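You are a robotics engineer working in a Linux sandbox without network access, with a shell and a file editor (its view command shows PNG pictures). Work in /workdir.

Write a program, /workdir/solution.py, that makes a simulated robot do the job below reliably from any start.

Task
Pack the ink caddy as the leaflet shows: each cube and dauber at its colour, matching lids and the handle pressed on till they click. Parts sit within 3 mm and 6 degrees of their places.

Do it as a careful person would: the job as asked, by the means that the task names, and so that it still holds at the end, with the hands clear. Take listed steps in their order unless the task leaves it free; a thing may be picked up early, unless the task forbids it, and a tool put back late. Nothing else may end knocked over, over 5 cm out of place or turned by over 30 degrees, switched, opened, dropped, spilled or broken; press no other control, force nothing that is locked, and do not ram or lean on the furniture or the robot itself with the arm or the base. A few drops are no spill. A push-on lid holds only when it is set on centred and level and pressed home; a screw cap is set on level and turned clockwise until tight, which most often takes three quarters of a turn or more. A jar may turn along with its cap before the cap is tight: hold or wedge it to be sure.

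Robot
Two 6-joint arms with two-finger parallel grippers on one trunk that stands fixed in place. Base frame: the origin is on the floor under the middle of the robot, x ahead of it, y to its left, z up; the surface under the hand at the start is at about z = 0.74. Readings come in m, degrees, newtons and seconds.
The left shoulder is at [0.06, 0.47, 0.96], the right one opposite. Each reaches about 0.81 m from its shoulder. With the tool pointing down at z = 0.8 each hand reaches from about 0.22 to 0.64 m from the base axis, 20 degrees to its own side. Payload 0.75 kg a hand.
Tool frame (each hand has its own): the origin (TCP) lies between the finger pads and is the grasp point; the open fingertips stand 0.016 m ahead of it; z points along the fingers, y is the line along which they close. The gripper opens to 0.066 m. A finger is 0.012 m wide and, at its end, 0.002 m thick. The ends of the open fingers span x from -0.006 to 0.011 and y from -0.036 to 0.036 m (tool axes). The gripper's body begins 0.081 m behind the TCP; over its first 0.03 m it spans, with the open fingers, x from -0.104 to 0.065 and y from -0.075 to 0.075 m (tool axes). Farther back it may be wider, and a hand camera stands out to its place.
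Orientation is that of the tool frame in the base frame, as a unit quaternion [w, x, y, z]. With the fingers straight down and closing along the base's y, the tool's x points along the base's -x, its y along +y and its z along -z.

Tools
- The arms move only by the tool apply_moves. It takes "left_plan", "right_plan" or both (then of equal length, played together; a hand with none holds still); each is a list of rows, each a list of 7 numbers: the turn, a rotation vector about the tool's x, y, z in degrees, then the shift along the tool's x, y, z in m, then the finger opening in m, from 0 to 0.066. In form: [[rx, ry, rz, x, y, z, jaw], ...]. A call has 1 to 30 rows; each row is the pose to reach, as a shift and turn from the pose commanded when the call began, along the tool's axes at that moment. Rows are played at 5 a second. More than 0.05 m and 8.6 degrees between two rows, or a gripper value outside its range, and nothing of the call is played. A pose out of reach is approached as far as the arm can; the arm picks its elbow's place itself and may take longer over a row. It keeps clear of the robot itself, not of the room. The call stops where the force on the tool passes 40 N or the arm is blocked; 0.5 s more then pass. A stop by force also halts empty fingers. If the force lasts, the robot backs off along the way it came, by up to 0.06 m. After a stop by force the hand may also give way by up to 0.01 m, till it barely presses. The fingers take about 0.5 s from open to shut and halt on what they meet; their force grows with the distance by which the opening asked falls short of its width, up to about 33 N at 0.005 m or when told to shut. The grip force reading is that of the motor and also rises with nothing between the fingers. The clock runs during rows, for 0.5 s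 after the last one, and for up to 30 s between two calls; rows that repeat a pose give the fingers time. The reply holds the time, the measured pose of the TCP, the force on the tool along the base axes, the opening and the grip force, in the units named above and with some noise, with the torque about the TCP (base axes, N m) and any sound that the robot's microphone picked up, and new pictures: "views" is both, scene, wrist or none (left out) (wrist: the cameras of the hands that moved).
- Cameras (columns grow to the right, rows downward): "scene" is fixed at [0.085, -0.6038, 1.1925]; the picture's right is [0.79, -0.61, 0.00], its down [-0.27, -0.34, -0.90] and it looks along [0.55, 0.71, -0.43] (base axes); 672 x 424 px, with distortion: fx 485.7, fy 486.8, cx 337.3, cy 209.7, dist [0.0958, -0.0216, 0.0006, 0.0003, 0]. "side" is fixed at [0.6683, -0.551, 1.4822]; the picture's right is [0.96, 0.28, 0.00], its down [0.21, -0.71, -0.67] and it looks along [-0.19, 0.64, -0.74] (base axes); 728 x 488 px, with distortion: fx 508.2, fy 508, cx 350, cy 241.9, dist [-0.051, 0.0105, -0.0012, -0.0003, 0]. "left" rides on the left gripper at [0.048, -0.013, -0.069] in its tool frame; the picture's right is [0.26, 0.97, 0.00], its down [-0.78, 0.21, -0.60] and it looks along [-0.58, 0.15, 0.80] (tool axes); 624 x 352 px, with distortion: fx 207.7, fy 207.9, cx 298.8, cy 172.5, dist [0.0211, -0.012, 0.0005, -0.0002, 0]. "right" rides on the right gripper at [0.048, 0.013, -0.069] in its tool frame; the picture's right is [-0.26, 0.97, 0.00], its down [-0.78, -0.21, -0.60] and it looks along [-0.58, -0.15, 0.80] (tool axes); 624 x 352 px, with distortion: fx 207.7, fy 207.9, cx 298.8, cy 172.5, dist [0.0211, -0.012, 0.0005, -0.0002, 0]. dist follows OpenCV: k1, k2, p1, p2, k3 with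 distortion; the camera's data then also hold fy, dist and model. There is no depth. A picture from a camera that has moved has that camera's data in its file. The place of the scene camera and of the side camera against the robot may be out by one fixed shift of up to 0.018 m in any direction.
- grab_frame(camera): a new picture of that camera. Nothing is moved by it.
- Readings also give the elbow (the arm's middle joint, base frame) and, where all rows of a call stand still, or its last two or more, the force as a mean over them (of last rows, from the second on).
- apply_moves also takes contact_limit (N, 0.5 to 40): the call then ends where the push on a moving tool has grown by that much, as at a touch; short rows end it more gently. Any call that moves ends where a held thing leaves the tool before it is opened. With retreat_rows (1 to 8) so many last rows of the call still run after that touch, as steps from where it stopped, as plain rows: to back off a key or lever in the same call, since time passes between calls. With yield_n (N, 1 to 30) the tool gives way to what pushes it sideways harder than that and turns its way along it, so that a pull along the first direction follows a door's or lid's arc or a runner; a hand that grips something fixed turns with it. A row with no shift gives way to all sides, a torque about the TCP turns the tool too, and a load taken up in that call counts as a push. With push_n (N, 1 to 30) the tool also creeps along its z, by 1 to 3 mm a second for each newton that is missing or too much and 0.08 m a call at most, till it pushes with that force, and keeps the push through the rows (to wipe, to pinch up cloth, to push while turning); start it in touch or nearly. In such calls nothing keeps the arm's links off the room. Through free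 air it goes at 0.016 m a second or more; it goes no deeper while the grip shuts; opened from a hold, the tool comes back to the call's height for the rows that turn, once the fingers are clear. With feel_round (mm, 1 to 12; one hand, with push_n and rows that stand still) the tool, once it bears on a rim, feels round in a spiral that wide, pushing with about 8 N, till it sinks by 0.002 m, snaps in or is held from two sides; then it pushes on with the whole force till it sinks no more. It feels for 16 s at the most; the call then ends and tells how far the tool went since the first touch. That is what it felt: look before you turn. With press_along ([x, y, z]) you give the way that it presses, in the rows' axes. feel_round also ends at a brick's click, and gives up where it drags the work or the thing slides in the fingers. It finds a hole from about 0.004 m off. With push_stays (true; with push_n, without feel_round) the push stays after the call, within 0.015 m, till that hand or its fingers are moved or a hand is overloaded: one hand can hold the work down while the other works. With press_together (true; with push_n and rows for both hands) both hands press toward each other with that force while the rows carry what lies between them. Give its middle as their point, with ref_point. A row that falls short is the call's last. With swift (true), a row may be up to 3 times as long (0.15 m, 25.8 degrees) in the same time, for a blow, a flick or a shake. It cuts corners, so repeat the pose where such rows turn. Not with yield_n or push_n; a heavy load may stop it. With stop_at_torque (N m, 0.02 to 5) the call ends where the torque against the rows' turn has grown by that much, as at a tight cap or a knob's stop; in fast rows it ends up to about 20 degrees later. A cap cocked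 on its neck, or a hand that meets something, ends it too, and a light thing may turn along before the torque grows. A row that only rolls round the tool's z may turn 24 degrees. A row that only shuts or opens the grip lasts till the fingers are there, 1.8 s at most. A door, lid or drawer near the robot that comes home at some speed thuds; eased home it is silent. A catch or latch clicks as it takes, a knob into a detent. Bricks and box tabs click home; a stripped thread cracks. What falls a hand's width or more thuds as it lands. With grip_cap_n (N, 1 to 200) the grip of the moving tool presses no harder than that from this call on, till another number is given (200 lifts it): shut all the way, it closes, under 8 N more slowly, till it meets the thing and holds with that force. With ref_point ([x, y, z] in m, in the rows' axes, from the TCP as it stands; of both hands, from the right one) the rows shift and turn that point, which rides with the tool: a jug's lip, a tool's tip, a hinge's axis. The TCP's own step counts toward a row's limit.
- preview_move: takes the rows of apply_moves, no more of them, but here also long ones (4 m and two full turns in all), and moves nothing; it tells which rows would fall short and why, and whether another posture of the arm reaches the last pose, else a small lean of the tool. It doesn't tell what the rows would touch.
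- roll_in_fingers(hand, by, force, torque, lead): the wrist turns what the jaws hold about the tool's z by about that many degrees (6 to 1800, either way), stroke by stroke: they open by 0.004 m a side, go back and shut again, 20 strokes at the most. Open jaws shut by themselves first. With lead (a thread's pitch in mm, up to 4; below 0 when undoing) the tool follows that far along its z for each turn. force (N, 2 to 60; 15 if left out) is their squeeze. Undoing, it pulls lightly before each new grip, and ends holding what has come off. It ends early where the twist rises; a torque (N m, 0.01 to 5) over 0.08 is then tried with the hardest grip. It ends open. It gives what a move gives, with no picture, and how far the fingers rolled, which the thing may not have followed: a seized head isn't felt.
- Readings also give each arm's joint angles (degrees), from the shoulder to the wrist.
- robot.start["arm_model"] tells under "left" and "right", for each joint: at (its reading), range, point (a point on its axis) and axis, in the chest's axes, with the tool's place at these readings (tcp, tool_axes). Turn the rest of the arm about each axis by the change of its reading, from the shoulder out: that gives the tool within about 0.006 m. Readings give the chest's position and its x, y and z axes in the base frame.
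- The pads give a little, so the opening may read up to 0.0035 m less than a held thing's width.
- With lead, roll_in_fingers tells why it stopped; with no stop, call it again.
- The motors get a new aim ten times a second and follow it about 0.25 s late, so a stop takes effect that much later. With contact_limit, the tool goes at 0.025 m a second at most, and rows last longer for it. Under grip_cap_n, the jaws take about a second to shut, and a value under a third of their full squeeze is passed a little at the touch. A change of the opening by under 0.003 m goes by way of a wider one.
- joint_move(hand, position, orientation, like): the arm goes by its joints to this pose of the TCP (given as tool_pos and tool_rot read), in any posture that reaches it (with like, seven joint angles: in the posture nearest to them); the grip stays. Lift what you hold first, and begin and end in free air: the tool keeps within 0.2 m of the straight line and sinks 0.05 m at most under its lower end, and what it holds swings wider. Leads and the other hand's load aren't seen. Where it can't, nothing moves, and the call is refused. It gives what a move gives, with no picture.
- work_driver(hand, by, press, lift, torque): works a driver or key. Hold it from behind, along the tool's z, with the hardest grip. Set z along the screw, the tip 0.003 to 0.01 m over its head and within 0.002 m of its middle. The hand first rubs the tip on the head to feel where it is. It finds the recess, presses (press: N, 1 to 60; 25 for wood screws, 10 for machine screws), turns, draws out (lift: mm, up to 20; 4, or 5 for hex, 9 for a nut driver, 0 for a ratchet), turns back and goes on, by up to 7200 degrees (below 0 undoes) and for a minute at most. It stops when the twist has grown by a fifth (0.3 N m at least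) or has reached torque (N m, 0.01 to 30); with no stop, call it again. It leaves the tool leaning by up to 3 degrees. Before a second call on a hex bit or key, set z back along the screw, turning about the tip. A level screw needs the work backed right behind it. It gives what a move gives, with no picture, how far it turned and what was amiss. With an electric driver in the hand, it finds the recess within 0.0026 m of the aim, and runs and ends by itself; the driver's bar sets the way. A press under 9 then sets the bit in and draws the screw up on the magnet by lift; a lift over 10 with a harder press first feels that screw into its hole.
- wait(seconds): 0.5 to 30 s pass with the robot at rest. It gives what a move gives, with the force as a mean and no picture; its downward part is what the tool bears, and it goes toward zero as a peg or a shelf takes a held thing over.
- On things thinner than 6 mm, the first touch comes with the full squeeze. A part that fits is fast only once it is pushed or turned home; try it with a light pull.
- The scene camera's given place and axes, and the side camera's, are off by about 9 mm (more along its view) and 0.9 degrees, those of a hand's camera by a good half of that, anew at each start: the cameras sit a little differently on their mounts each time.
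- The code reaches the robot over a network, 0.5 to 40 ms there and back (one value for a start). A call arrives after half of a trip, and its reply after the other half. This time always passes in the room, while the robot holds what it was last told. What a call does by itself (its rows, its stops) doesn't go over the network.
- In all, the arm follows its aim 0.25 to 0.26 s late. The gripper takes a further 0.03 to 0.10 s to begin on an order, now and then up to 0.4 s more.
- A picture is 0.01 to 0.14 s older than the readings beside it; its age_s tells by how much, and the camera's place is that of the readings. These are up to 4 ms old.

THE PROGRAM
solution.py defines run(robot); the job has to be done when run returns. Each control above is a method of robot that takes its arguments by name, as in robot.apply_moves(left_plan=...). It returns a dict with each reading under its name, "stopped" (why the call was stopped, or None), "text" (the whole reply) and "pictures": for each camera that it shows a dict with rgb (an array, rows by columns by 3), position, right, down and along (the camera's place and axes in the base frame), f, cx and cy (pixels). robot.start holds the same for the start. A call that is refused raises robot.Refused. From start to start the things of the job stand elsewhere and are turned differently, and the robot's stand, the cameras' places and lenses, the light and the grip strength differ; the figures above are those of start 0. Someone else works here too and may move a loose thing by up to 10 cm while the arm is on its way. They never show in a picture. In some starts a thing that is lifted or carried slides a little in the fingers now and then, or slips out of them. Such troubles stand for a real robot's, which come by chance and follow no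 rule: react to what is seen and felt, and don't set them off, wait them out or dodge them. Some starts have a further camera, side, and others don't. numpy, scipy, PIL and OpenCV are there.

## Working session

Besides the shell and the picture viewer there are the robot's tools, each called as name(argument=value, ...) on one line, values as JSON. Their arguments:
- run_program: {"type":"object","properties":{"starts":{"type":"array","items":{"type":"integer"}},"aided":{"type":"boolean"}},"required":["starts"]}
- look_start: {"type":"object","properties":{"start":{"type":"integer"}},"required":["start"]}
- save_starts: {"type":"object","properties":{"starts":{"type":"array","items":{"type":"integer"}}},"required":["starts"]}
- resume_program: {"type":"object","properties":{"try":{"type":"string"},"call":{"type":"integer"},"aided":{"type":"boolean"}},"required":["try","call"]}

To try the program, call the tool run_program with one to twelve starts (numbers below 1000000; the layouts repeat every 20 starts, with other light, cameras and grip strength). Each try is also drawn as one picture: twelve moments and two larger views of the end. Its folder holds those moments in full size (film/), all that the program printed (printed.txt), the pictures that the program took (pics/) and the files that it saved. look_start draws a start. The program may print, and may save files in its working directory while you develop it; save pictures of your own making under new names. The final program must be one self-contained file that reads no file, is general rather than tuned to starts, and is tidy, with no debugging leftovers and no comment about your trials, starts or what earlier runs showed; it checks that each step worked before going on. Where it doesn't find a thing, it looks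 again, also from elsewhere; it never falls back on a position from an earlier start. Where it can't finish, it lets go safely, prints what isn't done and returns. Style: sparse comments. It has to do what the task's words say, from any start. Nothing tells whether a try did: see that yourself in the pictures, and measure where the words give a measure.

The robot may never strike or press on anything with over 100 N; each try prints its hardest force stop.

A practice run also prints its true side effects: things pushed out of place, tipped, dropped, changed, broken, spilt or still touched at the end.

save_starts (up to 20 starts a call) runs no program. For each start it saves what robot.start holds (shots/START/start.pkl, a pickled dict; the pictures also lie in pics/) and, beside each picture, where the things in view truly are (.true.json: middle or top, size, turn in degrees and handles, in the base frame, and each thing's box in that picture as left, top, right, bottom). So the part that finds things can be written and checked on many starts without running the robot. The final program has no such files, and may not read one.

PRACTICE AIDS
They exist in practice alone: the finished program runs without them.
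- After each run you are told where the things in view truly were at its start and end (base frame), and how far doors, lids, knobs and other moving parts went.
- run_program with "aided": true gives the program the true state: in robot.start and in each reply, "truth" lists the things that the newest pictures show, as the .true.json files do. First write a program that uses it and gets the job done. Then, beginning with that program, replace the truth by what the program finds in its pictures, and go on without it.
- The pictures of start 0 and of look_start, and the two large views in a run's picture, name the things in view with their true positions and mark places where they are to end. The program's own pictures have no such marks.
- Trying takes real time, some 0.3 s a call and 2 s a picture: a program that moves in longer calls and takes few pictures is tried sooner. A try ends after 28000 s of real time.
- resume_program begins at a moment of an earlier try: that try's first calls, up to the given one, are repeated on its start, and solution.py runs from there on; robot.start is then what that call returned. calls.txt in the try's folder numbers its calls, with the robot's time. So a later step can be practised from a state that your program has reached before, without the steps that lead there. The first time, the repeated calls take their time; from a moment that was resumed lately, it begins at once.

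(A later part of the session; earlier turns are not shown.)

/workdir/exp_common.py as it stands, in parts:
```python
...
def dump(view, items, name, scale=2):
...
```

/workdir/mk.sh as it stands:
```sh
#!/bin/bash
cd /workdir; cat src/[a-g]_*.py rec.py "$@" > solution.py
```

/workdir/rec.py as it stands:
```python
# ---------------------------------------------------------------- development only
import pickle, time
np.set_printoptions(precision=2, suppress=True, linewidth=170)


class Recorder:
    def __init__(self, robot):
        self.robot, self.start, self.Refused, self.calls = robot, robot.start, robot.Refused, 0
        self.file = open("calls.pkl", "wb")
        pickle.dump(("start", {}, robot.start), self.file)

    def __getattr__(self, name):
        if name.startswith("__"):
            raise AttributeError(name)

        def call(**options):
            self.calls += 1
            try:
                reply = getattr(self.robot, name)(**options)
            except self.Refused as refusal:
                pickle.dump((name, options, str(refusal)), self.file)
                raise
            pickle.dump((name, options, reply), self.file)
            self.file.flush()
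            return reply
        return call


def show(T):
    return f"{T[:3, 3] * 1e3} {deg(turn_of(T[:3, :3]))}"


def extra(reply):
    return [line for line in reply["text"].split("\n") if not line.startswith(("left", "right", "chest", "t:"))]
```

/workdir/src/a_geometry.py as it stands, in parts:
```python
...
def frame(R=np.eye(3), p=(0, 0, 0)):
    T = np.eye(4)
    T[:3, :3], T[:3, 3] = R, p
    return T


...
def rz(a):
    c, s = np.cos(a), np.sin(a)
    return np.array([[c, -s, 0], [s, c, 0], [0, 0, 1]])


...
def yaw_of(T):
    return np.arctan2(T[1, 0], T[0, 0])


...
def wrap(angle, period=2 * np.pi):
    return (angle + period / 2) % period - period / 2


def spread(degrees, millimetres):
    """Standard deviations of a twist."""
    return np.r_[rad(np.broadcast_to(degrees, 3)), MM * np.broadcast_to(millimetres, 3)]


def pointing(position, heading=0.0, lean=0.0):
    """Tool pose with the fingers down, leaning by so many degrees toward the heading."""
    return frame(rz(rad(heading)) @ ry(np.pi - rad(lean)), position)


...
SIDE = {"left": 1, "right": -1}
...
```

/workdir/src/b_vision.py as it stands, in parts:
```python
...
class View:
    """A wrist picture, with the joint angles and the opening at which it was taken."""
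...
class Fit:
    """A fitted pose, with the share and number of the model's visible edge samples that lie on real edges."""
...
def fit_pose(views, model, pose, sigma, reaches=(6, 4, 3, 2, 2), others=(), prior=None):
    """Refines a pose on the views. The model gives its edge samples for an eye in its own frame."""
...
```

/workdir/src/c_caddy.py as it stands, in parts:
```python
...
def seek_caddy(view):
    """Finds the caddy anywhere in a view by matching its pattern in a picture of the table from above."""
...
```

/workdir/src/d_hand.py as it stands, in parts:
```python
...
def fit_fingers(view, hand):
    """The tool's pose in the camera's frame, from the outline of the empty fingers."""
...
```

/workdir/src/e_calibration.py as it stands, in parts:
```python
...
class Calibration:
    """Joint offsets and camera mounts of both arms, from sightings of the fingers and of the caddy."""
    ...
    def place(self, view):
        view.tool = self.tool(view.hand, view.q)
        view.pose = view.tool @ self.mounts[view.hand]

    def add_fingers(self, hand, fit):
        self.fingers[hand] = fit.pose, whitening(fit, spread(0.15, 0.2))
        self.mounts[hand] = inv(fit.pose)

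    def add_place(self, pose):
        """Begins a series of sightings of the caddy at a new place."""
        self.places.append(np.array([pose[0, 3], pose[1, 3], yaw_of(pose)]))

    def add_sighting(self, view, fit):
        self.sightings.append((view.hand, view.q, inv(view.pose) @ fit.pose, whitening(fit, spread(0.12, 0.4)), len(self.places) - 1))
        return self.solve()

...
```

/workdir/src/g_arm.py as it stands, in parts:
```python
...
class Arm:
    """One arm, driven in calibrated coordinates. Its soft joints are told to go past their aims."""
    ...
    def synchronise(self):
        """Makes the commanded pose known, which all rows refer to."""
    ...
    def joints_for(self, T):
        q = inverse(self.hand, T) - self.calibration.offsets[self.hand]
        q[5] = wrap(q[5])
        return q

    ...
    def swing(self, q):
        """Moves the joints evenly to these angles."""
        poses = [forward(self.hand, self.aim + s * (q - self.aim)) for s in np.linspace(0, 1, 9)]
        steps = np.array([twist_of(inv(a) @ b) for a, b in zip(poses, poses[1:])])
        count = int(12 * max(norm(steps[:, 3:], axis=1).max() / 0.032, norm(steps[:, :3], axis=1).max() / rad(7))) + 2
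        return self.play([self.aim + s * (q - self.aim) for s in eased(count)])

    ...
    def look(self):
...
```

View /workdir/v/a.png

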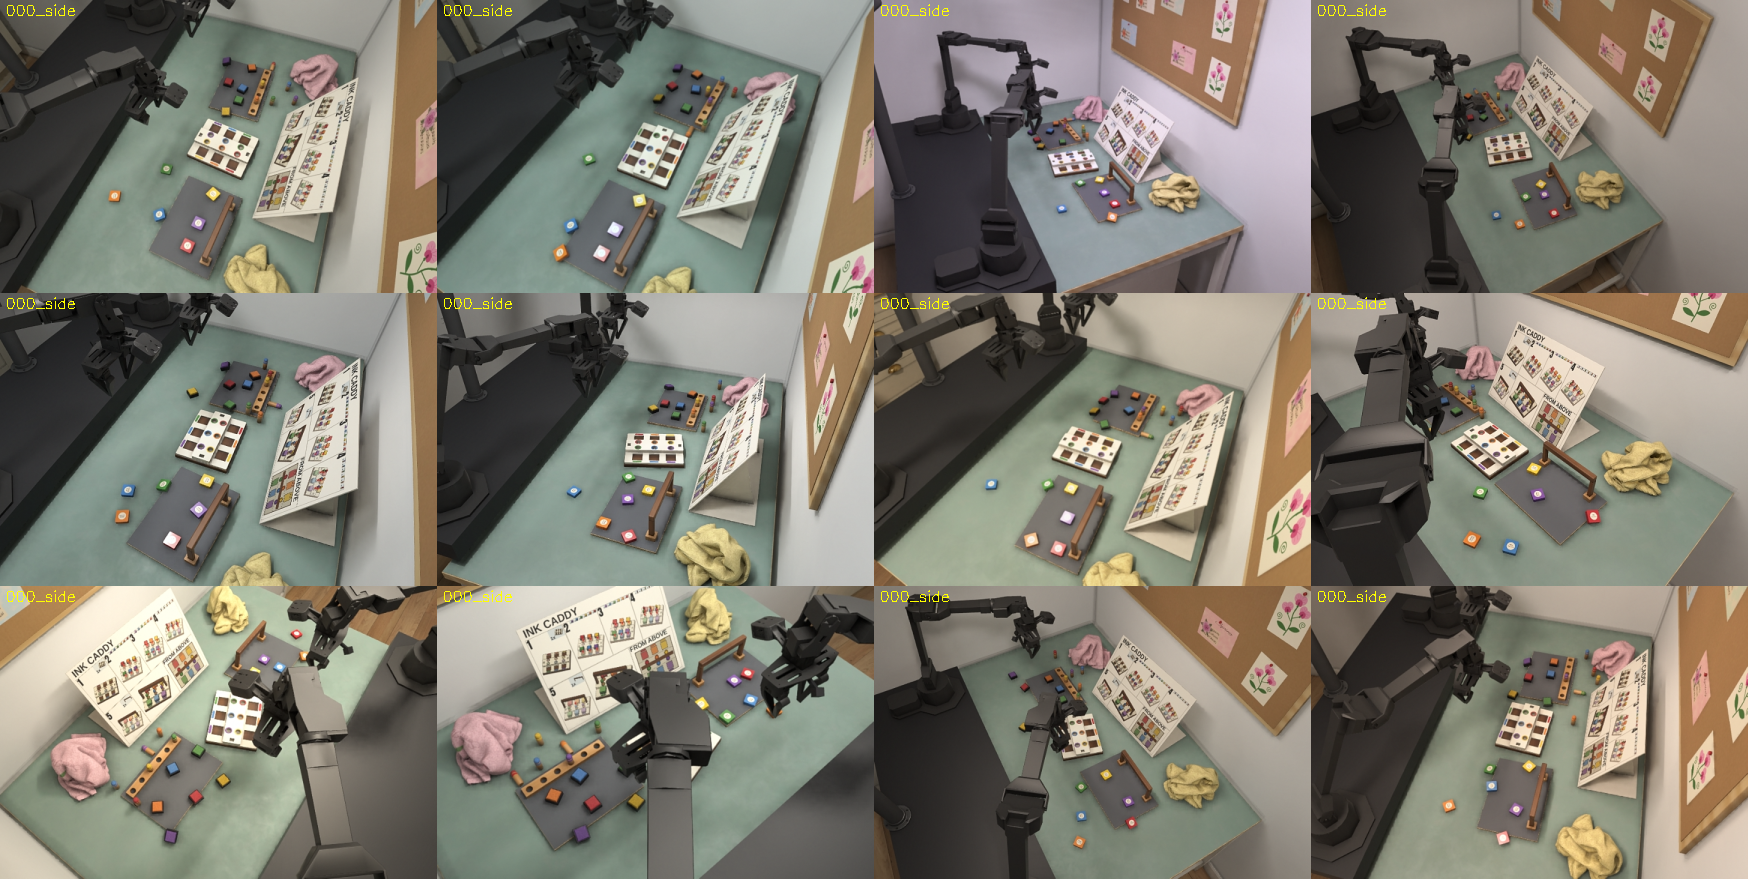

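```bash
cd /workdir; cat > exp10.py <<'EOF'


def sight(arm, cal, guess, new=False):
    v = arm.look()
    f = Fit(None) if guess is None else fit_pose([v], caddy_edges, guess, spread(3, 10), (10, 8, 6, 4, 3, 2, 2))
    if f.share < .7:
        f = seek_caddy(v)
        if guess is not None and abs(wrap(yaw_of(f.pose) - yaw_of(guess))) > 1.5:
            f = fit_pose([v], caddy_edges, f.pose @ frame(rz(np.pi)), spread(4, 15), (2, 2))
    print('caddy', round(f.share, 2), round(f.count))
    if f.share < .55: return guess, v
    if new: cal.add_place(f.pose)
    return cal.add_sighting(v, f), v


def run(robot):
    robot = Recorder(robot)
    cal = Calibration()
    L, R = Arm(robot, "left", cal), Arm(robot, "right", cal)
    for a in (L, R):
        cal.add_fingers(a.hand, fit_fingers(View(robot.start["pictures"][a.hand], a.hand, a.q, a.opening), a.hand))
        a.synchronise()
    views, caddy = [], None
    def go(a, T): a.swing(a.joints_for(T))
    go(L, pointing((.33, .4, .98)))
    for a in (R, L):
        s = SIDE[a.hand]
        go(a, pointing((.44, .02 + .06 * s, .93), -30 * s, 5)); caddy, v = sight(a, cal, caddy, caddy is None); views.append(v)
        go(a, pointing(caddy[:3, 3] + (-.03, .05 * s, .13), -55 * s, 15)); caddy, v = sight(a, cal, caddy); views.append(v)
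        for p, h, l in ([((.57, -.24, .94), 15, 0), ((.44, -.24, .93), 15, 0), ((.3, -.24, .93), 15, 0)] if s < 0 else
                        [((.6, .3, .92), -15, 5), ((.58, .44, .92), -15, 5), ((.46, .33, .93), -15, 0), ((.32, .33, .93), -15, 0)]):
            go(a, pointing(p, h, l)); views.append(a.look())
        go(a, pointing((.33, .4 * s, .98)))
    for v in views: cal.place(v)
    pickle.dump((cal.__dict__, caddy, [v.__dict__ for v in views]), open('survey.pkl', 'wb'))
EOF
./mk.sh exp_common.py exp10.py; python -c "import solution"
```

```text
(no output)
```

run_program(starts=[20,21,22,23,24,25,26,27,28,29], aided=true)

```text
start 20: the program ran to its end; ended at 43 s after 27 calls; force stops 0; side effects: none; picture: runs/019_start20/film.png
truly, at the start (base frame, m): weighted ink caddy middle [0.518, 0.055, 0.756], turned -90.0 degrees; red ink cube middle [0.41, 0.31, 0.755], turned 129.0 degrees; red dauber middle [0.763, 0.341, 0.764], turned -71.0 degrees; orange ink cube middle [0.523, 0.383, 0.759], turned -88.0 degrees; orange dauber middle [0.59, 0.272, 0.773], turned -88.0 degrees; yellow ink cube middle [0.454, 0.207, 0.759], turned -1.0 degrees; yellow dauber middle [0.588, 0.352, 0.773], turned -88.0 degrees; green ink cube middle [0.493, 0.267, 0.759], turned -20.0 degrees; green dauber middle [0.643, 0.207, 0.753], turned 134.0 degrees; blue ink cube middle [0.524, 0.33, 0.759], turned -88.0 degrees; blue dauber middle [0.604, 0.505, 0.764], turned 123.0 degrees; purple ink cube middle [0.407, 0.457, 0.756], turned 43.0 degrees; purple dauber middle [0.639, 0.35, 0.748], turned -84.0 degrees; red lid middle [0.515, -0.271, 0.754], turned 75.0 degrees; orange lid middle [0.428, -0.295, 0.752], turned -80.0 degrees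; yellow lid middle [0.578, -0.082, 0.752], turned -153.0 degrees
truly, at the end (base frame, m): weighted ink caddy middle [0.518, 0.055, 0.756], turned -90.0 degrees; red ink cube middle [0.41, 0.31, 0.755], turned 129.0 degrees; red dauber middle [0.763, 0.341, 0.764], turned -71.0 degrees; orange ink cube middle [0.523, 0.383, 0.759], turned -88.0 degrees; orange dauber middle [0.59, 0.272, 0.773], turned -88.0 degrees; yellow ink cube middle [0.454, 0.207, 0.759], turned -1.0 degrees; yellow dauber middle [0.588, 0.352, 0.773], turned -88.0 degrees; green ink cube middle [0.493, 0.267, 0.759], turned -20.0 degrees; green dauber middle [0.643, 0.207, 0.753], turned 134.0 degrees; blue ink cube middle [0.524, 0.33, 0.759], turned -88.0 degrees; blue dauber middle [0.604, 0.505, 0.764], turned 123.0 degrees; purple ink cube middle [0.407, 0.457, 0.756], turned 43.0 degrees; purple dauber middle [0.639, 0.35, 0.748], turned -84.0 degrees; red lid middle [0.515, -0.271, 0.754], turned 75.0 degrees; orange lid middle [0.428, -0.295, 0.752], turned -80.0 degrees; yellow lid middle [0.578, -0.082, 0.752], turned -153.0 degrees
caddy 0.85 236
caddy 0.94 266
caddy 0.85 255
caddy 0.89 250

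start 21: the program ran to its end; ended at 44 s after 27 calls; force stops 0; side effects: none; picture: runs/019_start21/film.png
truly, at the start (base frame, m): weighted ink caddy middle [0.544, 0.035, 0.756], turned 175.0 degrees; red ink cube middle [0.468, 0.312, 0.759], turned -90.0 degrees; red dauber middle [0.607, 0.466, 0.748], turned 1.0 degrees; orange ink cube middle [0.531, 0.416, 0.759], turned 114.0 degrees; orange dauber middle [0.596, 0.252, 0.773], turned -90.0 degrees; yellow ink cube middle [0.504, 0.176, 0.757], turned -166.0 degrees; yellow dauber middle [0.596, 0.332, 0.773], turned -90.0 degrees; green ink cube middle [0.532, 0.24, 0.759], turned -90.0 degrees; green dauber middle [0.651, 0.28, 0.764], turned 127.0 degrees; blue ink cube middle [0.529, 0.3, 0.759], turned -103.0 degrees; blue dauber middle [0.691, 0.37, 0.764], turned 116.0 degrees; purple ink cube middle [0.423, 0.42, 0.756], turned 17.0 degrees; purple dauber middle [0.73, 0.312, 0.764], turned -131.0 degrees; red lid middle [0.557, -0.31, 0.754], turned -94.0 degrees; orange lid middle [0.28, -0.251, 0.745], turned 109.0 degrees; yellow lid middle [0.571, -0.137, 0.754], turned -23.0 degrees
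truly, at the end (base frame, m): weighted ink caddy middle [0.544, 0.035, 0.756], turned 175.0 degrees; red ink cube middle [0.468, 0.312, 0.759], turned -90.0 degrees; red dauber middle [0.607, 0.466, 0.748], turned 1.0 degrees; orange ink cube middle [0.531, 0.416, 0.759], turned 114.0 degrees; orange dauber middle [0.596, 0.252, 0.773], turned -90.0 degrees; yellow ink cube middle [0.504, 0.176, 0.757], turned -166.0 degrees; yellow dauber middle [0.596, 0.332, 0.773], turned -90.0 degrees; green ink cube middle [0.532, 0.24, 0.759], turned -90.0 degrees; green dauber middle [0.651, 0.28, 0.764], turned 127.0 degrees; blue ink cube middle [0.529, 0.3, 0.759], turned -103.0 degrees; blue dauber middle [0.691, 0.37, 0.764], turned 116.0 degrees; purple ink cube middle [0.423, 0.42, 0.756], turned 17.0 degrees; purple dauber middle [0.73, 0.312, 0.764], turned -131.0 degrees; red lid middle [0.557, -0.31, 0.754], turned -94.0 degrees; orange lid middle [0.28, -0.251, 0.745], turned 109.0 degrees; yellow lid middle [0.571, -0.137, 0.754], turned -23.0 degrees
caddy 0.93 262
caddy 0.95 264
caddy 0.7 224
caddy 0.8 216

start 22: the program ran to its end; ended at 42 s after 27 calls; force stops 0; side effects: none; picture: runs/019_start22/film.png
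truly, at the start (base frame, m): weighted ink caddy middle [0.519, 0.04, 0.756], turned -86.0 degrees; red ink cube middle [0.442, 0.333, 0.759], turned 67.0 degrees; red dauber middle [0.657, 0.409, 0.764], turned 117.0 degrees; orange ink cube middle [0.499, 0.436, 0.759], turned 75.0 degrees; orange dauber middle [0.584, 0.176, 0.748], turned 180.0 degrees; yellow ink cube middle [0.426, 0.256, 0.756], turned -179.0 degrees; yellow dauber middle [0.572, 0.358, 0.773], turned 10.0 degrees; green ink cube middle [0.534, 0.258, 0.759], turned -90.0 degrees; green dauber middle [0.62, 0.207, 0.773], turned 100.0 degrees; blue ink cube middle [0.526, 0.359, 0.759], turned -74.0 degrees; blue dauber middle [0.598, 0.43, 0.773], turned -90.0 degrees; purple ink cube middle [0.416, 0.439, 0.754], turned -81.0 degrees; purple dauber middle [0.598, 0.31, 0.773], turned -90.0 degrees; red lid middle [0.546, -0.305, 0.754], turned -88.0 degrees; orange lid middle [0.45, -0.355, 0.753], turned 147.0 degrees; yellow lid middle [0.559, -0.127, 0.754], turned 40.0 degrees
truly, at the end (base frame, m): weighted ink caddy middle [0.519, 0.04, 0.756], turned -86.0 degrees; red ink cube middle [0.442, 0.333, 0.759], turned 67.0 degrees; red dauber middle [0.657, 0.409, 0.764], turned 117.0 degrees; orange ink cube middle [0.499, 0.436, 0.759], turned 75.0 degrees; orange dauber middle [0.584, 0.176, 0.748], turned 180.0 degrees; yellow ink cube middle [0.426, 0.256, 0.756], turned -179.0 degrees; yellow dauber middle [0.572, 0.358, 0.773], turned 10.0 degrees; green ink cube middle [0.534, 0.258, 0.759], turned -90.0 degrees; green dauber middle [0.62, 0.207, 0.773], turned 100.0 degrees; blue ink cube middle [0.526, 0.359, 0.759], turned -74.0 degrees; blue dauber middle [0.598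, 0.43, 0.773], turned -90.0 degrees; purple ink cube middle [0.416, 0.439, 0.754], turned -81.0 degrees; purple dauber middle [0.598, 0.31, 0.773], turned -90.0 degrees; red lid middle [0.546, -0.305, 0.754], turned -88.0 degrees; orange lid middle [0.45, -0.355, 0.753], turned 147.0 degrees; yellow lid middle [0.559, -0.127, 0.754], turned 40.0 degrees
caddy 0.76 217
caddy 0.86 232
caddy 0.72 213
caddy 0.76 202

start 23: the program ran to its end; ended at 43 s after 27 calls; force stops 0; side effects: none; picture: runs/019_start23/film.png
truly, at the start (base frame, m): weighted ink caddy middle [0.498, 0.048, 0.756], turned 171.0 degrees; red ink cube middle [0.412, 0.304, 0.75], turned 0.0 degrees; red dauber middle [0.598, 0.39, 0.773], turned -90.0 degrees; orange ink cube middle [0.553, 0.411, 0.759], turned -19.0 degrees; orange dauber middle [0.645, 0.211, 0.764], turned -17.0 degrees; yellow ink cube middle [0.41, 0.235, 0.75], turned -36.0 degrees; yellow dauber middle [0.659, 0.292, 0.764], turned 58.0 degrees; green ink cube middle [0.517, 0.222, 0.759], turned -104.0 degrees; green dauber middle [0.647, 0.254, 0.764], turned -5.0 degrees; blue ink cube middle [0.497, 0.347, 0.759], turned -46.0 degrees; blue dauber middle [0.653, 0.444, 0.748], turned -93.0 degrees; purple ink cube middle [0.411, 0.389, 0.75], turned -159.0 degrees; purple dauber middle [0.569, 0.324, 0.773], turned 124.0 degrees; red lid middle [0.534, -0.292, 0.754], turned -90.0 degrees; orange lid middle [0.49, -0.354, 0.753], turned -35.0 degrees; yellow lid middle [0.549, -0.128, 0.754], turned 139.0 degrees
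truly, at the end (base frame, m): weighted ink caddy middle [0.498, 0.048, 0.756], turned 171.0 degrees; red ink cube middle [0.412, 0.304, 0.75], turned 0.0 degrees; red dauber middle [0.598, 0.39, 0.773], turned -90.0 degrees; orange ink cube middle [0.553, 0.411, 0.759], turned -19.0 degrees; orange dauber middle [0.645, 0.211, 0.764], turned -17.0 degrees; yellow ink cube middle [0.41, 0.235, 0.75], turned -36.0 degrees; yellow dauber middle [0.659, 0.292, 0.764], turned 58.0 degrees; green ink cube middle [0.517, 0.222, 0.759], turned -104.0 degrees; green dauber middle [0.647, 0.254, 0.764], turned -5.0 degrees; blue ink cube middle [0.497, 0.347, 0.759], turned -46.0 degrees; blue dauber middle [0.653, 0.444, 0.748], turned -93.0 degrees; purple ink cube middle [0.411, 0.389, 0.75], turned -159.0 degrees; purple dauber middle [0.569, 0.324, 0.773], turned 124.0 degrees; red lid middle [0.534, -0.292, 0.754], turned -90.0 degrees; orange lid middle [0.49, -0.354, 0.753], turned -35.0 degrees; yellow lid middle [0.549, -0.128, 0.754], turned 139.0 degrees
caddy 0.94 244
caddy 0.94 249
caddy 0.95 299
caddy 0.94 259

start 24: the program ran to its end; ended at 43 s after 27 calls; force stops 0; side effects: none; picture: runs/019_start24/film.png
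truly, at the start (base frame, m): weighted ink caddy middle [0.539, 0.049, 0.756], turned 164.0 degrees; red ink cube middle [0.463, 0.306, 0.759], turned -101.0 degrees; red dauber middle [0.598, 0.39, 0.773], turned -90.0 degrees; orange ink cube middle [0.515, 0.457, 0.759], turned -65.0 degrees; orange dauber middle [0.598, 0.27, 0.773], turned -90.0 degrees; yellow ink cube middle [0.406, 0.201, 0.75], turned 38.0 degrees; yellow dauber middle [0.651, 0.379, 0.764], turned -168.0 degrees; green ink cube middle [0.521, 0.276, 0.759], turned -155.0 degrees; green dauber middle [0.646, 0.228, 0.764], turned -46.0 degrees; blue ink cube middle [0.534, 0.33, 0.759], turned -90.0 degrees; blue dauber middle [0.571, 0.486, 0.748], turned -1.0 degrees; purple ink cube middle [0.416, 0.411, 0.755], turned 39.0 degrees; purple dauber middle [0.651, 0.282, 0.764], turned 164.0 degrees; red lid middle [0.548, -0.349, 0.754], turned -94.0 degrees; orange lid middle [0.406, -0.323, 0.745], turned -96.0 degrees; yellow lid middle [0.572, -0.202, 0.754], turned -154.0 degrees
truly, at the end (base frame, m): weighted ink caddy middle [0.539, 0.049, 0.756], turned 164.0 degrees; red ink cube middle [0.463, 0.306, 0.759], turned -101.0 degrees; red dauber middle [0.598, 0.39, 0.773], turned -90.0 degrees; orange ink cube middle [0.515, 0.457, 0.759], turned -65.0 degrees; orange dauber middle [0.598, 0.27, 0.773], turned -90.0 degrees; yellow ink cube middle [0.406, 0.201, 0.75], turned 38.0 degrees; yellow dauber middle [0.651, 0.379, 0.764], turned -168.0 degrees; green ink cube middle [0.521, 0.276, 0.759], turned -155.0 degrees; green dauber middle [0.646, 0.228, 0.764], turned -46.0 degrees; blue ink cube middle [0.534, 0.33, 0.759], turned -90.0 degrees; blue dauber middle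 [0.571, 0.486, 0.748], turned -1.0 degrees; purple ink cube middle [0.416, 0.411, 0.755], turned 39.0 degrees; purple dauber middle [0.651, 0.282, 0.764], turned 164.0 degrees; red lid middle [0.548, -0.349, 0.754], turned -94.0 degrees; orange lid middle [0.406, -0.323, 0.745], turned -96.0 degrees; yellow lid middle [0.572, -0.202, 0.754], turned -154.0 degrees
caddy 0.89 230
caddy 0.92 241
caddy 0.71 237
caddy 0.91 257

start 25: the program ran to its end; ended at 45 s after 27 calls; force stops 0; side effects: none; picture: runs/019_start25/film.png
truly, at the start (base frame, m): weighted ink caddy middle [0.507, 0.002, 0.756], turned -89.0 degrees; red ink cube middle [0.473, 0.256, 0.759], turned -20.0 degrees; red dauber middle [0.598, 0.34, 0.773], turned -90.0 degrees; orange ink cube middle [0.544, 0.341, 0.759], turned -47.0 degrees; orange dauber middle [0.621, 0.136, 0.764], turned -150.0 degrees; yellow ink cube middle [0.362, 0.175, 0.75], turned 138.0 degrees; yellow dauber middle [0.598, 0.3, 0.773], turned -90.0 degrees; green ink cube middle [0.509, 0.154, 0.759], turned 70.0 degrees; green dauber middle [0.575, 0.153, 0.773], turned 57.0 degrees; blue ink cube middle [0.534, 0.28, 0.759], turned -90.0 degrees; blue dauber middle [0.564, 0.406, 0.773], turned -28.0 degrees; purple ink cube middle [0.419, 0.357, 0.755], turned -167.0 degrees; purple dauber middle [0.65, 0.227, 0.748], turned -91.0 degrees; red lid middle [0.536, -0.338, 0.754], turned -96.0 degrees; orange lid middle [0.385, -0.327, 0.745], turned 26.0 degrees; yellow lid middle [0.55, -0.148, 0.754], turned 88.0 degrees
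truly, at the end (base frame, m): weighted ink caddy middle [0.507, 0.002, 0.756], turned -89.0 degrees; red ink cube middle [0.473, 0.256, 0.759], turned -20.0 degrees; red dauber middle [0.598, 0.34, 0.773], turned -90.0 degrees; orange ink cube middle [0.544, 0.341, 0.759], turned -47.0 degrees; orange dauber middle [0.621, 0.136, 0.764], turned -150.0 degrees; yellow ink cube middle [0.362, 0.175, 0.75], turned 138.0 degrees; yellow dauber middle [0.598, 0.3, 0.773], turned -90.0 degrees; green ink cube middle [0.509, 0.154, 0.759], turned 70.0 degrees; green dauber middle [0.575, 0.153, 0.773], turned 57.0 degrees; blue ink cube middle [0.534, 0.28, 0.759], turned -90.0 degrees; blue dauber middle [0.564, 0.406, 0.773], turned -28.0 degrees; purple ink cube middle [0.419, 0.357, 0.755], turned -167.0 degrees; purple dauber middle [0.65, 0.227, 0.748], turned -91.0 degrees; red lid middle [0.536, -0.338, 0.754], turned -96.0 degrees; orange lid middle [0.385, -0.327, 0.745], turned 26.0 degrees; yellow lid middle [0.55, -0.148, 0.754], turned 88.0 degrees
caddy 0.81 237
caddy 0.9 245
caddy 0.85 234
caddy 0.87 247

start 26: the program ran to its end; ended at 44 s after 27 calls; force stops 0; side effects: none; picture: runs/019_start26/film.png
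truly, at the start (base frame, m): weighted ink caddy middle [0.51, -0.006, 0.756], turned 16.0 degrees; red ink cube middle [0.47, 0.28, 0.759], turned -90.0 degrees; red dauber middle [0.654, 0.356, 0.764], turned -16.0 degrees; orange ink cube middle [0.561, 0.385, 0.759], turned -106.0 degrees; orange dauber middle [0.598, 0.22, 0.773], turned -90.0 degrees; yellow ink cube middle [0.436, 0.228, 0.759], turned 141.0 degrees; yellow dauber middle [0.598, 0.3, 0.773], turned -90.0 degrees; green ink cube middle [0.534, 0.208, 0.759], turned -90.0 degrees; green dauber middle [0.65, 0.163, 0.764], turned -1.0 degrees; blue ink cube middle [0.534, 0.28, 0.759], turned -90.0 degrees; blue dauber middle [0.659, 0.495, 0.764], turned -32.0 degrees; purple ink cube middle [0.451, 0.419, 0.756], turned -48.0 degrees; purple dauber middle [0.656, 0.306, 0.764], turned 123.0 degrees; red lid middle [0.552, -0.388, 0.754], turned -140.0 degrees; orange lid middle [0.47, -0.366, 0.754], turned 87.0 degrees; yellow lid middle [0.551, -0.206, 0.754], turned -92.0 degrees
truly, at the end (base frame, m): weighted ink caddy middle [0.51, -0.006, 0.756], turned 16.0 degrees; red ink cube middle [0.47, 0.28, 0.759], turned -90.0 degrees; red dauber middle [0.654, 0.356, 0.764], turned -16.0 degrees; orange ink cube middle [0.561, 0.385, 0.759], turned -106.0 degrees; orange dauber middle [0.598, 0.22, 0.773], turned -90.0 degrees; yellow ink cube middle [0.436, 0.228, 0.759], turned 141.0 degrees; yellow dauber middle [0.598, 0.3, 0.773], turned -90.0 degrees; green ink cube middle [0.534, 0.208, 0.759], turned -90.0 degrees; green dauber middle [0.65, 0.163, 0.764], turned -1.0 degrees; blue ink cube middle [0.534, 0.28, 0.759], turned -90.0 degrees; blue dauber middle [0.659, 0.495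, 0.764], turned -32.0 degrees; purple ink cube middle [0.451, 0.419, 0.756], turned -48.0 degrees; purple dauber middle [0.656, 0.306, 0.764], turned 123.0 degrees; red lid middle [0.552, -0.388, 0.754], turned -140.0 degrees; orange lid middle [0.47, -0.366, 0.754], turned 87.0 degrees; yellow lid middle [0.551, -0.206, 0.754], turned -92.0 degrees
caddy 0.87 290
caddy 0.9 236
caddy 0.78 207
caddy 0.85 222

start 27: the program ran to its end; ended at 44 s after 27 calls; force stops 0; side effects: none; picture: runs/019_start27/film.png
truly, at the start (base frame, m): weighted ink caddy middle [0.531, 0.058, 0.756], turned 85.0 degrees; red ink cube middle [0.405, 0.346, 0.75], turned 150.0 degrees; red dauber middle [0.65, 0.374, 0.748], turned -90.0 degrees; orange ink cube middle [0.533, 0.45, 0.759], turned 82.0 degrees; orange dauber middle [0.563, 0.267, 0.773], turned 122.0 degrees; yellow ink cube middle [0.402, 0.253, 0.75], turned 115.0 degrees; yellow dauber middle [0.647, 0.3, 0.764], turned 159.0 degrees; green ink cube middle [0.506, 0.211, 0.759], turned 1.0 degrees; green dauber middle [0.655, 0.234, 0.748], turned 96.0 degrees; blue ink cube middle [0.534, 0.33, 0.759], turned -90.0 degrees; blue dauber middle [0.599, 0.483, 0.764], turned -125.0 degrees; purple ink cube middle [0.472, 0.432, 0.759], turned -62.0 degrees; purple dauber middle [0.598, 0.31, 0.773], turned -90.0 degrees; red lid middle [0.491, -0.389, 0.745], turned 145.0 degrees; orange lid middle [0.424, -0.314, 0.751], turned 147.0 degrees; yellow lid middle [0.543, -0.144, 0.754], turned -92.0 degrees
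truly, at the end (base frame, m): weighted ink caddy middle [0.531, 0.058, 0.756], turned 85.0 degrees; red ink cube middle [0.405, 0.346, 0.75], turned 150.0 degrees; red dauber middle [0.65, 0.374, 0.748], turned -90.0 degrees; orange ink cube middle [0.533, 0.45, 0.759], turned 82.0 degrees; orange dauber middle [0.563, 0.267, 0.773], turned 122.0 degrees; yellow ink cube middle [0.402, 0.253, 0.75], turned 115.0 degrees; yellow dauber middle [0.647, 0.3, 0.764], turned 159.0 degrees; green ink cube middle [0.506, 0.211, 0.759], turned 1.0 degrees; green dauber middle [0.655, 0.234, 0.748], turned 96.0 degrees; blue ink cube middle [0.534, 0.33, 0.759], turned -90.0 degrees; blue dauber middle [0.599, 0.483, 0.764], turned -125.0 degrees; purple ink cube middle [0.472, 0.432, 0.759], turned -62.0 degrees; purple dauber middle [0.598, 0.31, 0.773], turned -90.0 degrees; red lid middle [0.491, -0.389, 0.745], turned 145.0 degrees; orange lid middle [0.424, -0.314, 0.751], turned 147.0 degrees; yellow lid middle [0.543, -0.144, 0.754], turned -92.0 degrees
caddy 0.89 238
caddy 0.93 273
caddy 0.89 277
caddy 0.94 257

start 28: the program ran to its end; ended at 43 s after 27 calls; force stops 0; side effects: none; picture: runs/019_start28/film.png
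truly, at the start (base frame, m): weighted ink caddy middle [0.486, 0.037, 0.756], turned 5.0 degrees; red ink cube middle [0.417, 0.304, 0.756], turned 76.0 degrees; red dauber middle [0.717, 0.387, 0.764], turned 136.0 degrees; orange ink cube middle [0.523, 0.391, 0.759], turned -89.0 degrees; orange dauber middle [0.59, 0.261, 0.773], turned -89.0 degrees; yellow ink cube middle [0.415, 0.227, 0.755], turned -4.0 degrees; yellow dauber middle [0.654, 0.353, 0.764], turned -54.0 degrees; green ink cube middle [0.484, 0.177, 0.756], turned -144.0 degrees; green dauber middle [0.644, 0.21, 0.748], turned -89.0 degrees; blue ink cube middle [0.536, 0.294, 0.759], turned 62.0 degrees; blue dauber middle [0.703, 0.315, 0.764], turned -3.0 degrees; purple ink cube middle [0.439, 0.362, 0.759], turned 113.0 degrees; purple dauber middle [0.59, 0.301, 0.773], turned -89.0 degrees; red lid middle [0.586, -0.311, 0.754], turned 8.0 degrees; orange lid middle [0.508, -0.327, 0.754], turned 47.0 degrees; yellow lid middle [0.518, -0.13, 0.754], turned 3.0 degrees
truly, at the end (base frame, m): weighted ink caddy middle [0.486, 0.037, 0.756], turned 5.0 degrees; red ink cube middle [0.417, 0.304, 0.756], turned 76.0 degrees; red dauber middle [0.717, 0.387, 0.764], turned 136.0 degrees; orange ink cube middle [0.523, 0.391, 0.759], turned -89.0 degrees; orange dauber middle [0.59, 0.261, 0.773], turned -89.0 degrees; yellow ink cube middle [0.415, 0.227, 0.755], turned -4.0 degrees; yellow dauber middle [0.654, 0.353, 0.764], turned -54.0 degrees; green ink cube middle [0.484, 0.177, 0.756], turned -144.0 degrees; green dauber middle [0.644, 0.21, 0.748], turned -89.0 degrees; blue ink cube middle [0.536, 0.294, 0.759], turned 62.0 degrees; blue dauber middle [0.703, 0.315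, 0.764], turned -3.0 degrees; purple ink cube middle [0.439, 0.362, 0.759], turned 113.0 degrees; purple dauber middle [0.59, 0.301, 0.773], turned -89.0 degrees; red lid middle [0.586, -0.311, 0.754], turned 8.0 degrees; orange lid middle [0.508, -0.327, 0.754], turned 47.0 degrees; yellow lid middle [0.518, -0.13, 0.754], turned 3.0 degrees
caddy 0.87 253
caddy 0.89 237
caddy 0.91 270
caddy 0.93 250

start 29: the program ran to its end; ended at 44 s after 27 calls; force stops 0; side effects: none; picture: runs/019_start29/film.png
truly, at the start (base frame, m): weighted ink caddy middle [0.513, 0.035, 0.756], turned -88.0 degrees; red ink cube middle [0.349, 0.342, 0.75], turned 2.0 degrees; red dauber middle [0.598, 0.39, 0.773], turned -90.0 degrees; orange ink cube middle [0.55, 0.443, 0.759], turned 2.0 degrees; orange dauber middle [0.595, 0.185, 0.764], turned 75.0 degrees; yellow ink cube middle [0.408, 0.229, 0.75], turned -19.0 degrees; yellow dauber middle [0.598, 0.35, 0.773], turned -90.0 degrees; green ink cube middle [0.534, 0.258, 0.759], turned -90.0 degrees; green dauber middle [0.598, 0.23, 0.773], turned -90.0 degrees; blue ink cube middle [0.534, 0.342, 0.759], turned -21.0 degrees; blue dauber middle [0.659, 0.327, 0.764], turned -82.0 degrees; purple ink cube middle [0.488, 0.428, 0.759], turned 40.0 degrees; purple dauber middle [0.62, 0.291, 0.773], turned 80.0 degrees; red lid middle [0.554, -0.355, 0.753], turned 148.0 degrees; orange lid middle [0.282, -0.194, 0.745], turned -157.0 degrees; yellow lid middle [0.554, -0.132, 0.754], turned 109.0 degrees
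truly, at the end (base frame, m): weighted ink caddy middle [0.513, 0.035, 0.756], turned -88.0 degrees; red ink cube middle [0.349, 0.342, 0.75], turned 2.0 degrees; red dauber middle [0.598, 0.39, 0.773], turned -90.0 degrees; orange ink cube middle [0.55, 0.443, 0.759], turned 2.0 degrees; orange dauber middle [0.595, 0.185, 0.764], turned 75.0 degrees; yellow ink cube middle [0.408, 0.229, 0.75], turned -19.0 degrees; yellow dauber middle [0.598, 0.35, 0.773], turned -90.0 degrees; green ink cube middle [0.534, 0.258, 0.759], turned -90.0 degrees; green dauber middle [0.598, 0.23, 0.773], turned -90.0 degrees; blue ink cube middle [0.534, 0.342, 0.759], turned -21.0 degrees; blue dauber middle [0.659, 0.327, 0.764], turned -82.0 degrees; purple ink cube middle [0.488, 0.428, 0.759], turned 40.0 degrees; purple dauber middle [0.62, 0.291, 0.773], turned 80.0 degrees; red lid middle [0.554, -0.355, 0.753], turned 148.0 degrees; orange lid middle [0.282, -0.194, 0.745], turned -157.0 degrees; yellow lid middle [0.554, -0.132, 0.754], turned 109.0 degrees
caddy 0.86 224
caddy 0.93 244
caddy 0.7 213
caddy 0.75 205
```

```bash
cd /workdir && ls && ls src runs | head -80 && wc -l src/* *.py
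```

```text
C7.pkl
c7.pkl
caddyfit.pkl
cal0.pkl
cal7.pkl
dev
dv.py
exp1.py
exp10.py
exp2.py
exp3.py
exp4.py
exp5.py
exp6.py
exp7.py
exp8.py
exp9.py
exp_common.py
fitcaddy.py
handle.pkl
held2.pkl
lg.py
m7.pkl
mk.sh
mont.py
pics
rec.py
runs
shots
show_truth.py
solution.py
src
start0
state1.pkl
state2.pkl
t1.py
t10.py
t11.py
t12.py
t13.py
t14.py
t15.py
t16.py
t17.py
t18.py
t19.py
t2.py
t20.py
t21.py
t22.py
t23.py
t24.py
t25.py
t26.py
t27.py
t28.py
t29.py
t3.py
t30.py
t4.py
t5.py
t6.py
t7.py
t8.py
t9.py
v
runs:
002_start0
003_start0
004_start0
005_start7
006_start7
007_start0
008_start0
008_start12
008_start7
009_start0
010_start0
011_start0
012_start0
013_start0
014_start0
015_start0
016_start0
017_start0
018_start0
019_start20
019_start21
019_start22
019_start23
019_start24
019_start25
019_start26
019_start27
019_start28
019_start29

src:
a_geometry.py
b_vision.py
c_caddy.py
d_hand.py
e_calibration.py
f_parts.py
g_arm.py
   185 src/a_geometry.py
   141 src/b_vision.py
    70 src/c_caddy.py
    52 src/d_hand.py
    55 src/e_calibration.py
   128 src/f_parts.py
   129 src/g_arm.py
    52 dv.py
    75 exp1.py
    35 exp10.py
    25 exp2.py
    26 exp3.py
    32 exp4.py
    17 exp5.py
    45 exp6.py
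    45 exp7.py
    38 exp8.py
    23 exp9.py
   102 exp_common.py
    75 fitcaddy.py
     8 lg.py
    13 mont.py
    36 rec.py
     9 show_truth.py
   933 solution.py
    30 t1.py
    11 t10.py
    34 t11.py
     7 t12.py
     7 t13.py
    48 t14.py
    50 t15.py
    10 t16.py
    45 t17.py
     5 t18.py
    13 t19.py
     9 t2.py
     6 t20.py
    18 t21.py
    21 t22.py
    12 t23.py
     8 t24.py
    31 t25.py
    21 t26.py
     4 t27.py
     7 t28.py
     4 t29.py
    16 t3.py
     4 t30.py
    26 t4.py
    10 t5.py
     5 t6.py
    44 t7.py
    13 t8.py
    29 t9.py
  2897 total
```

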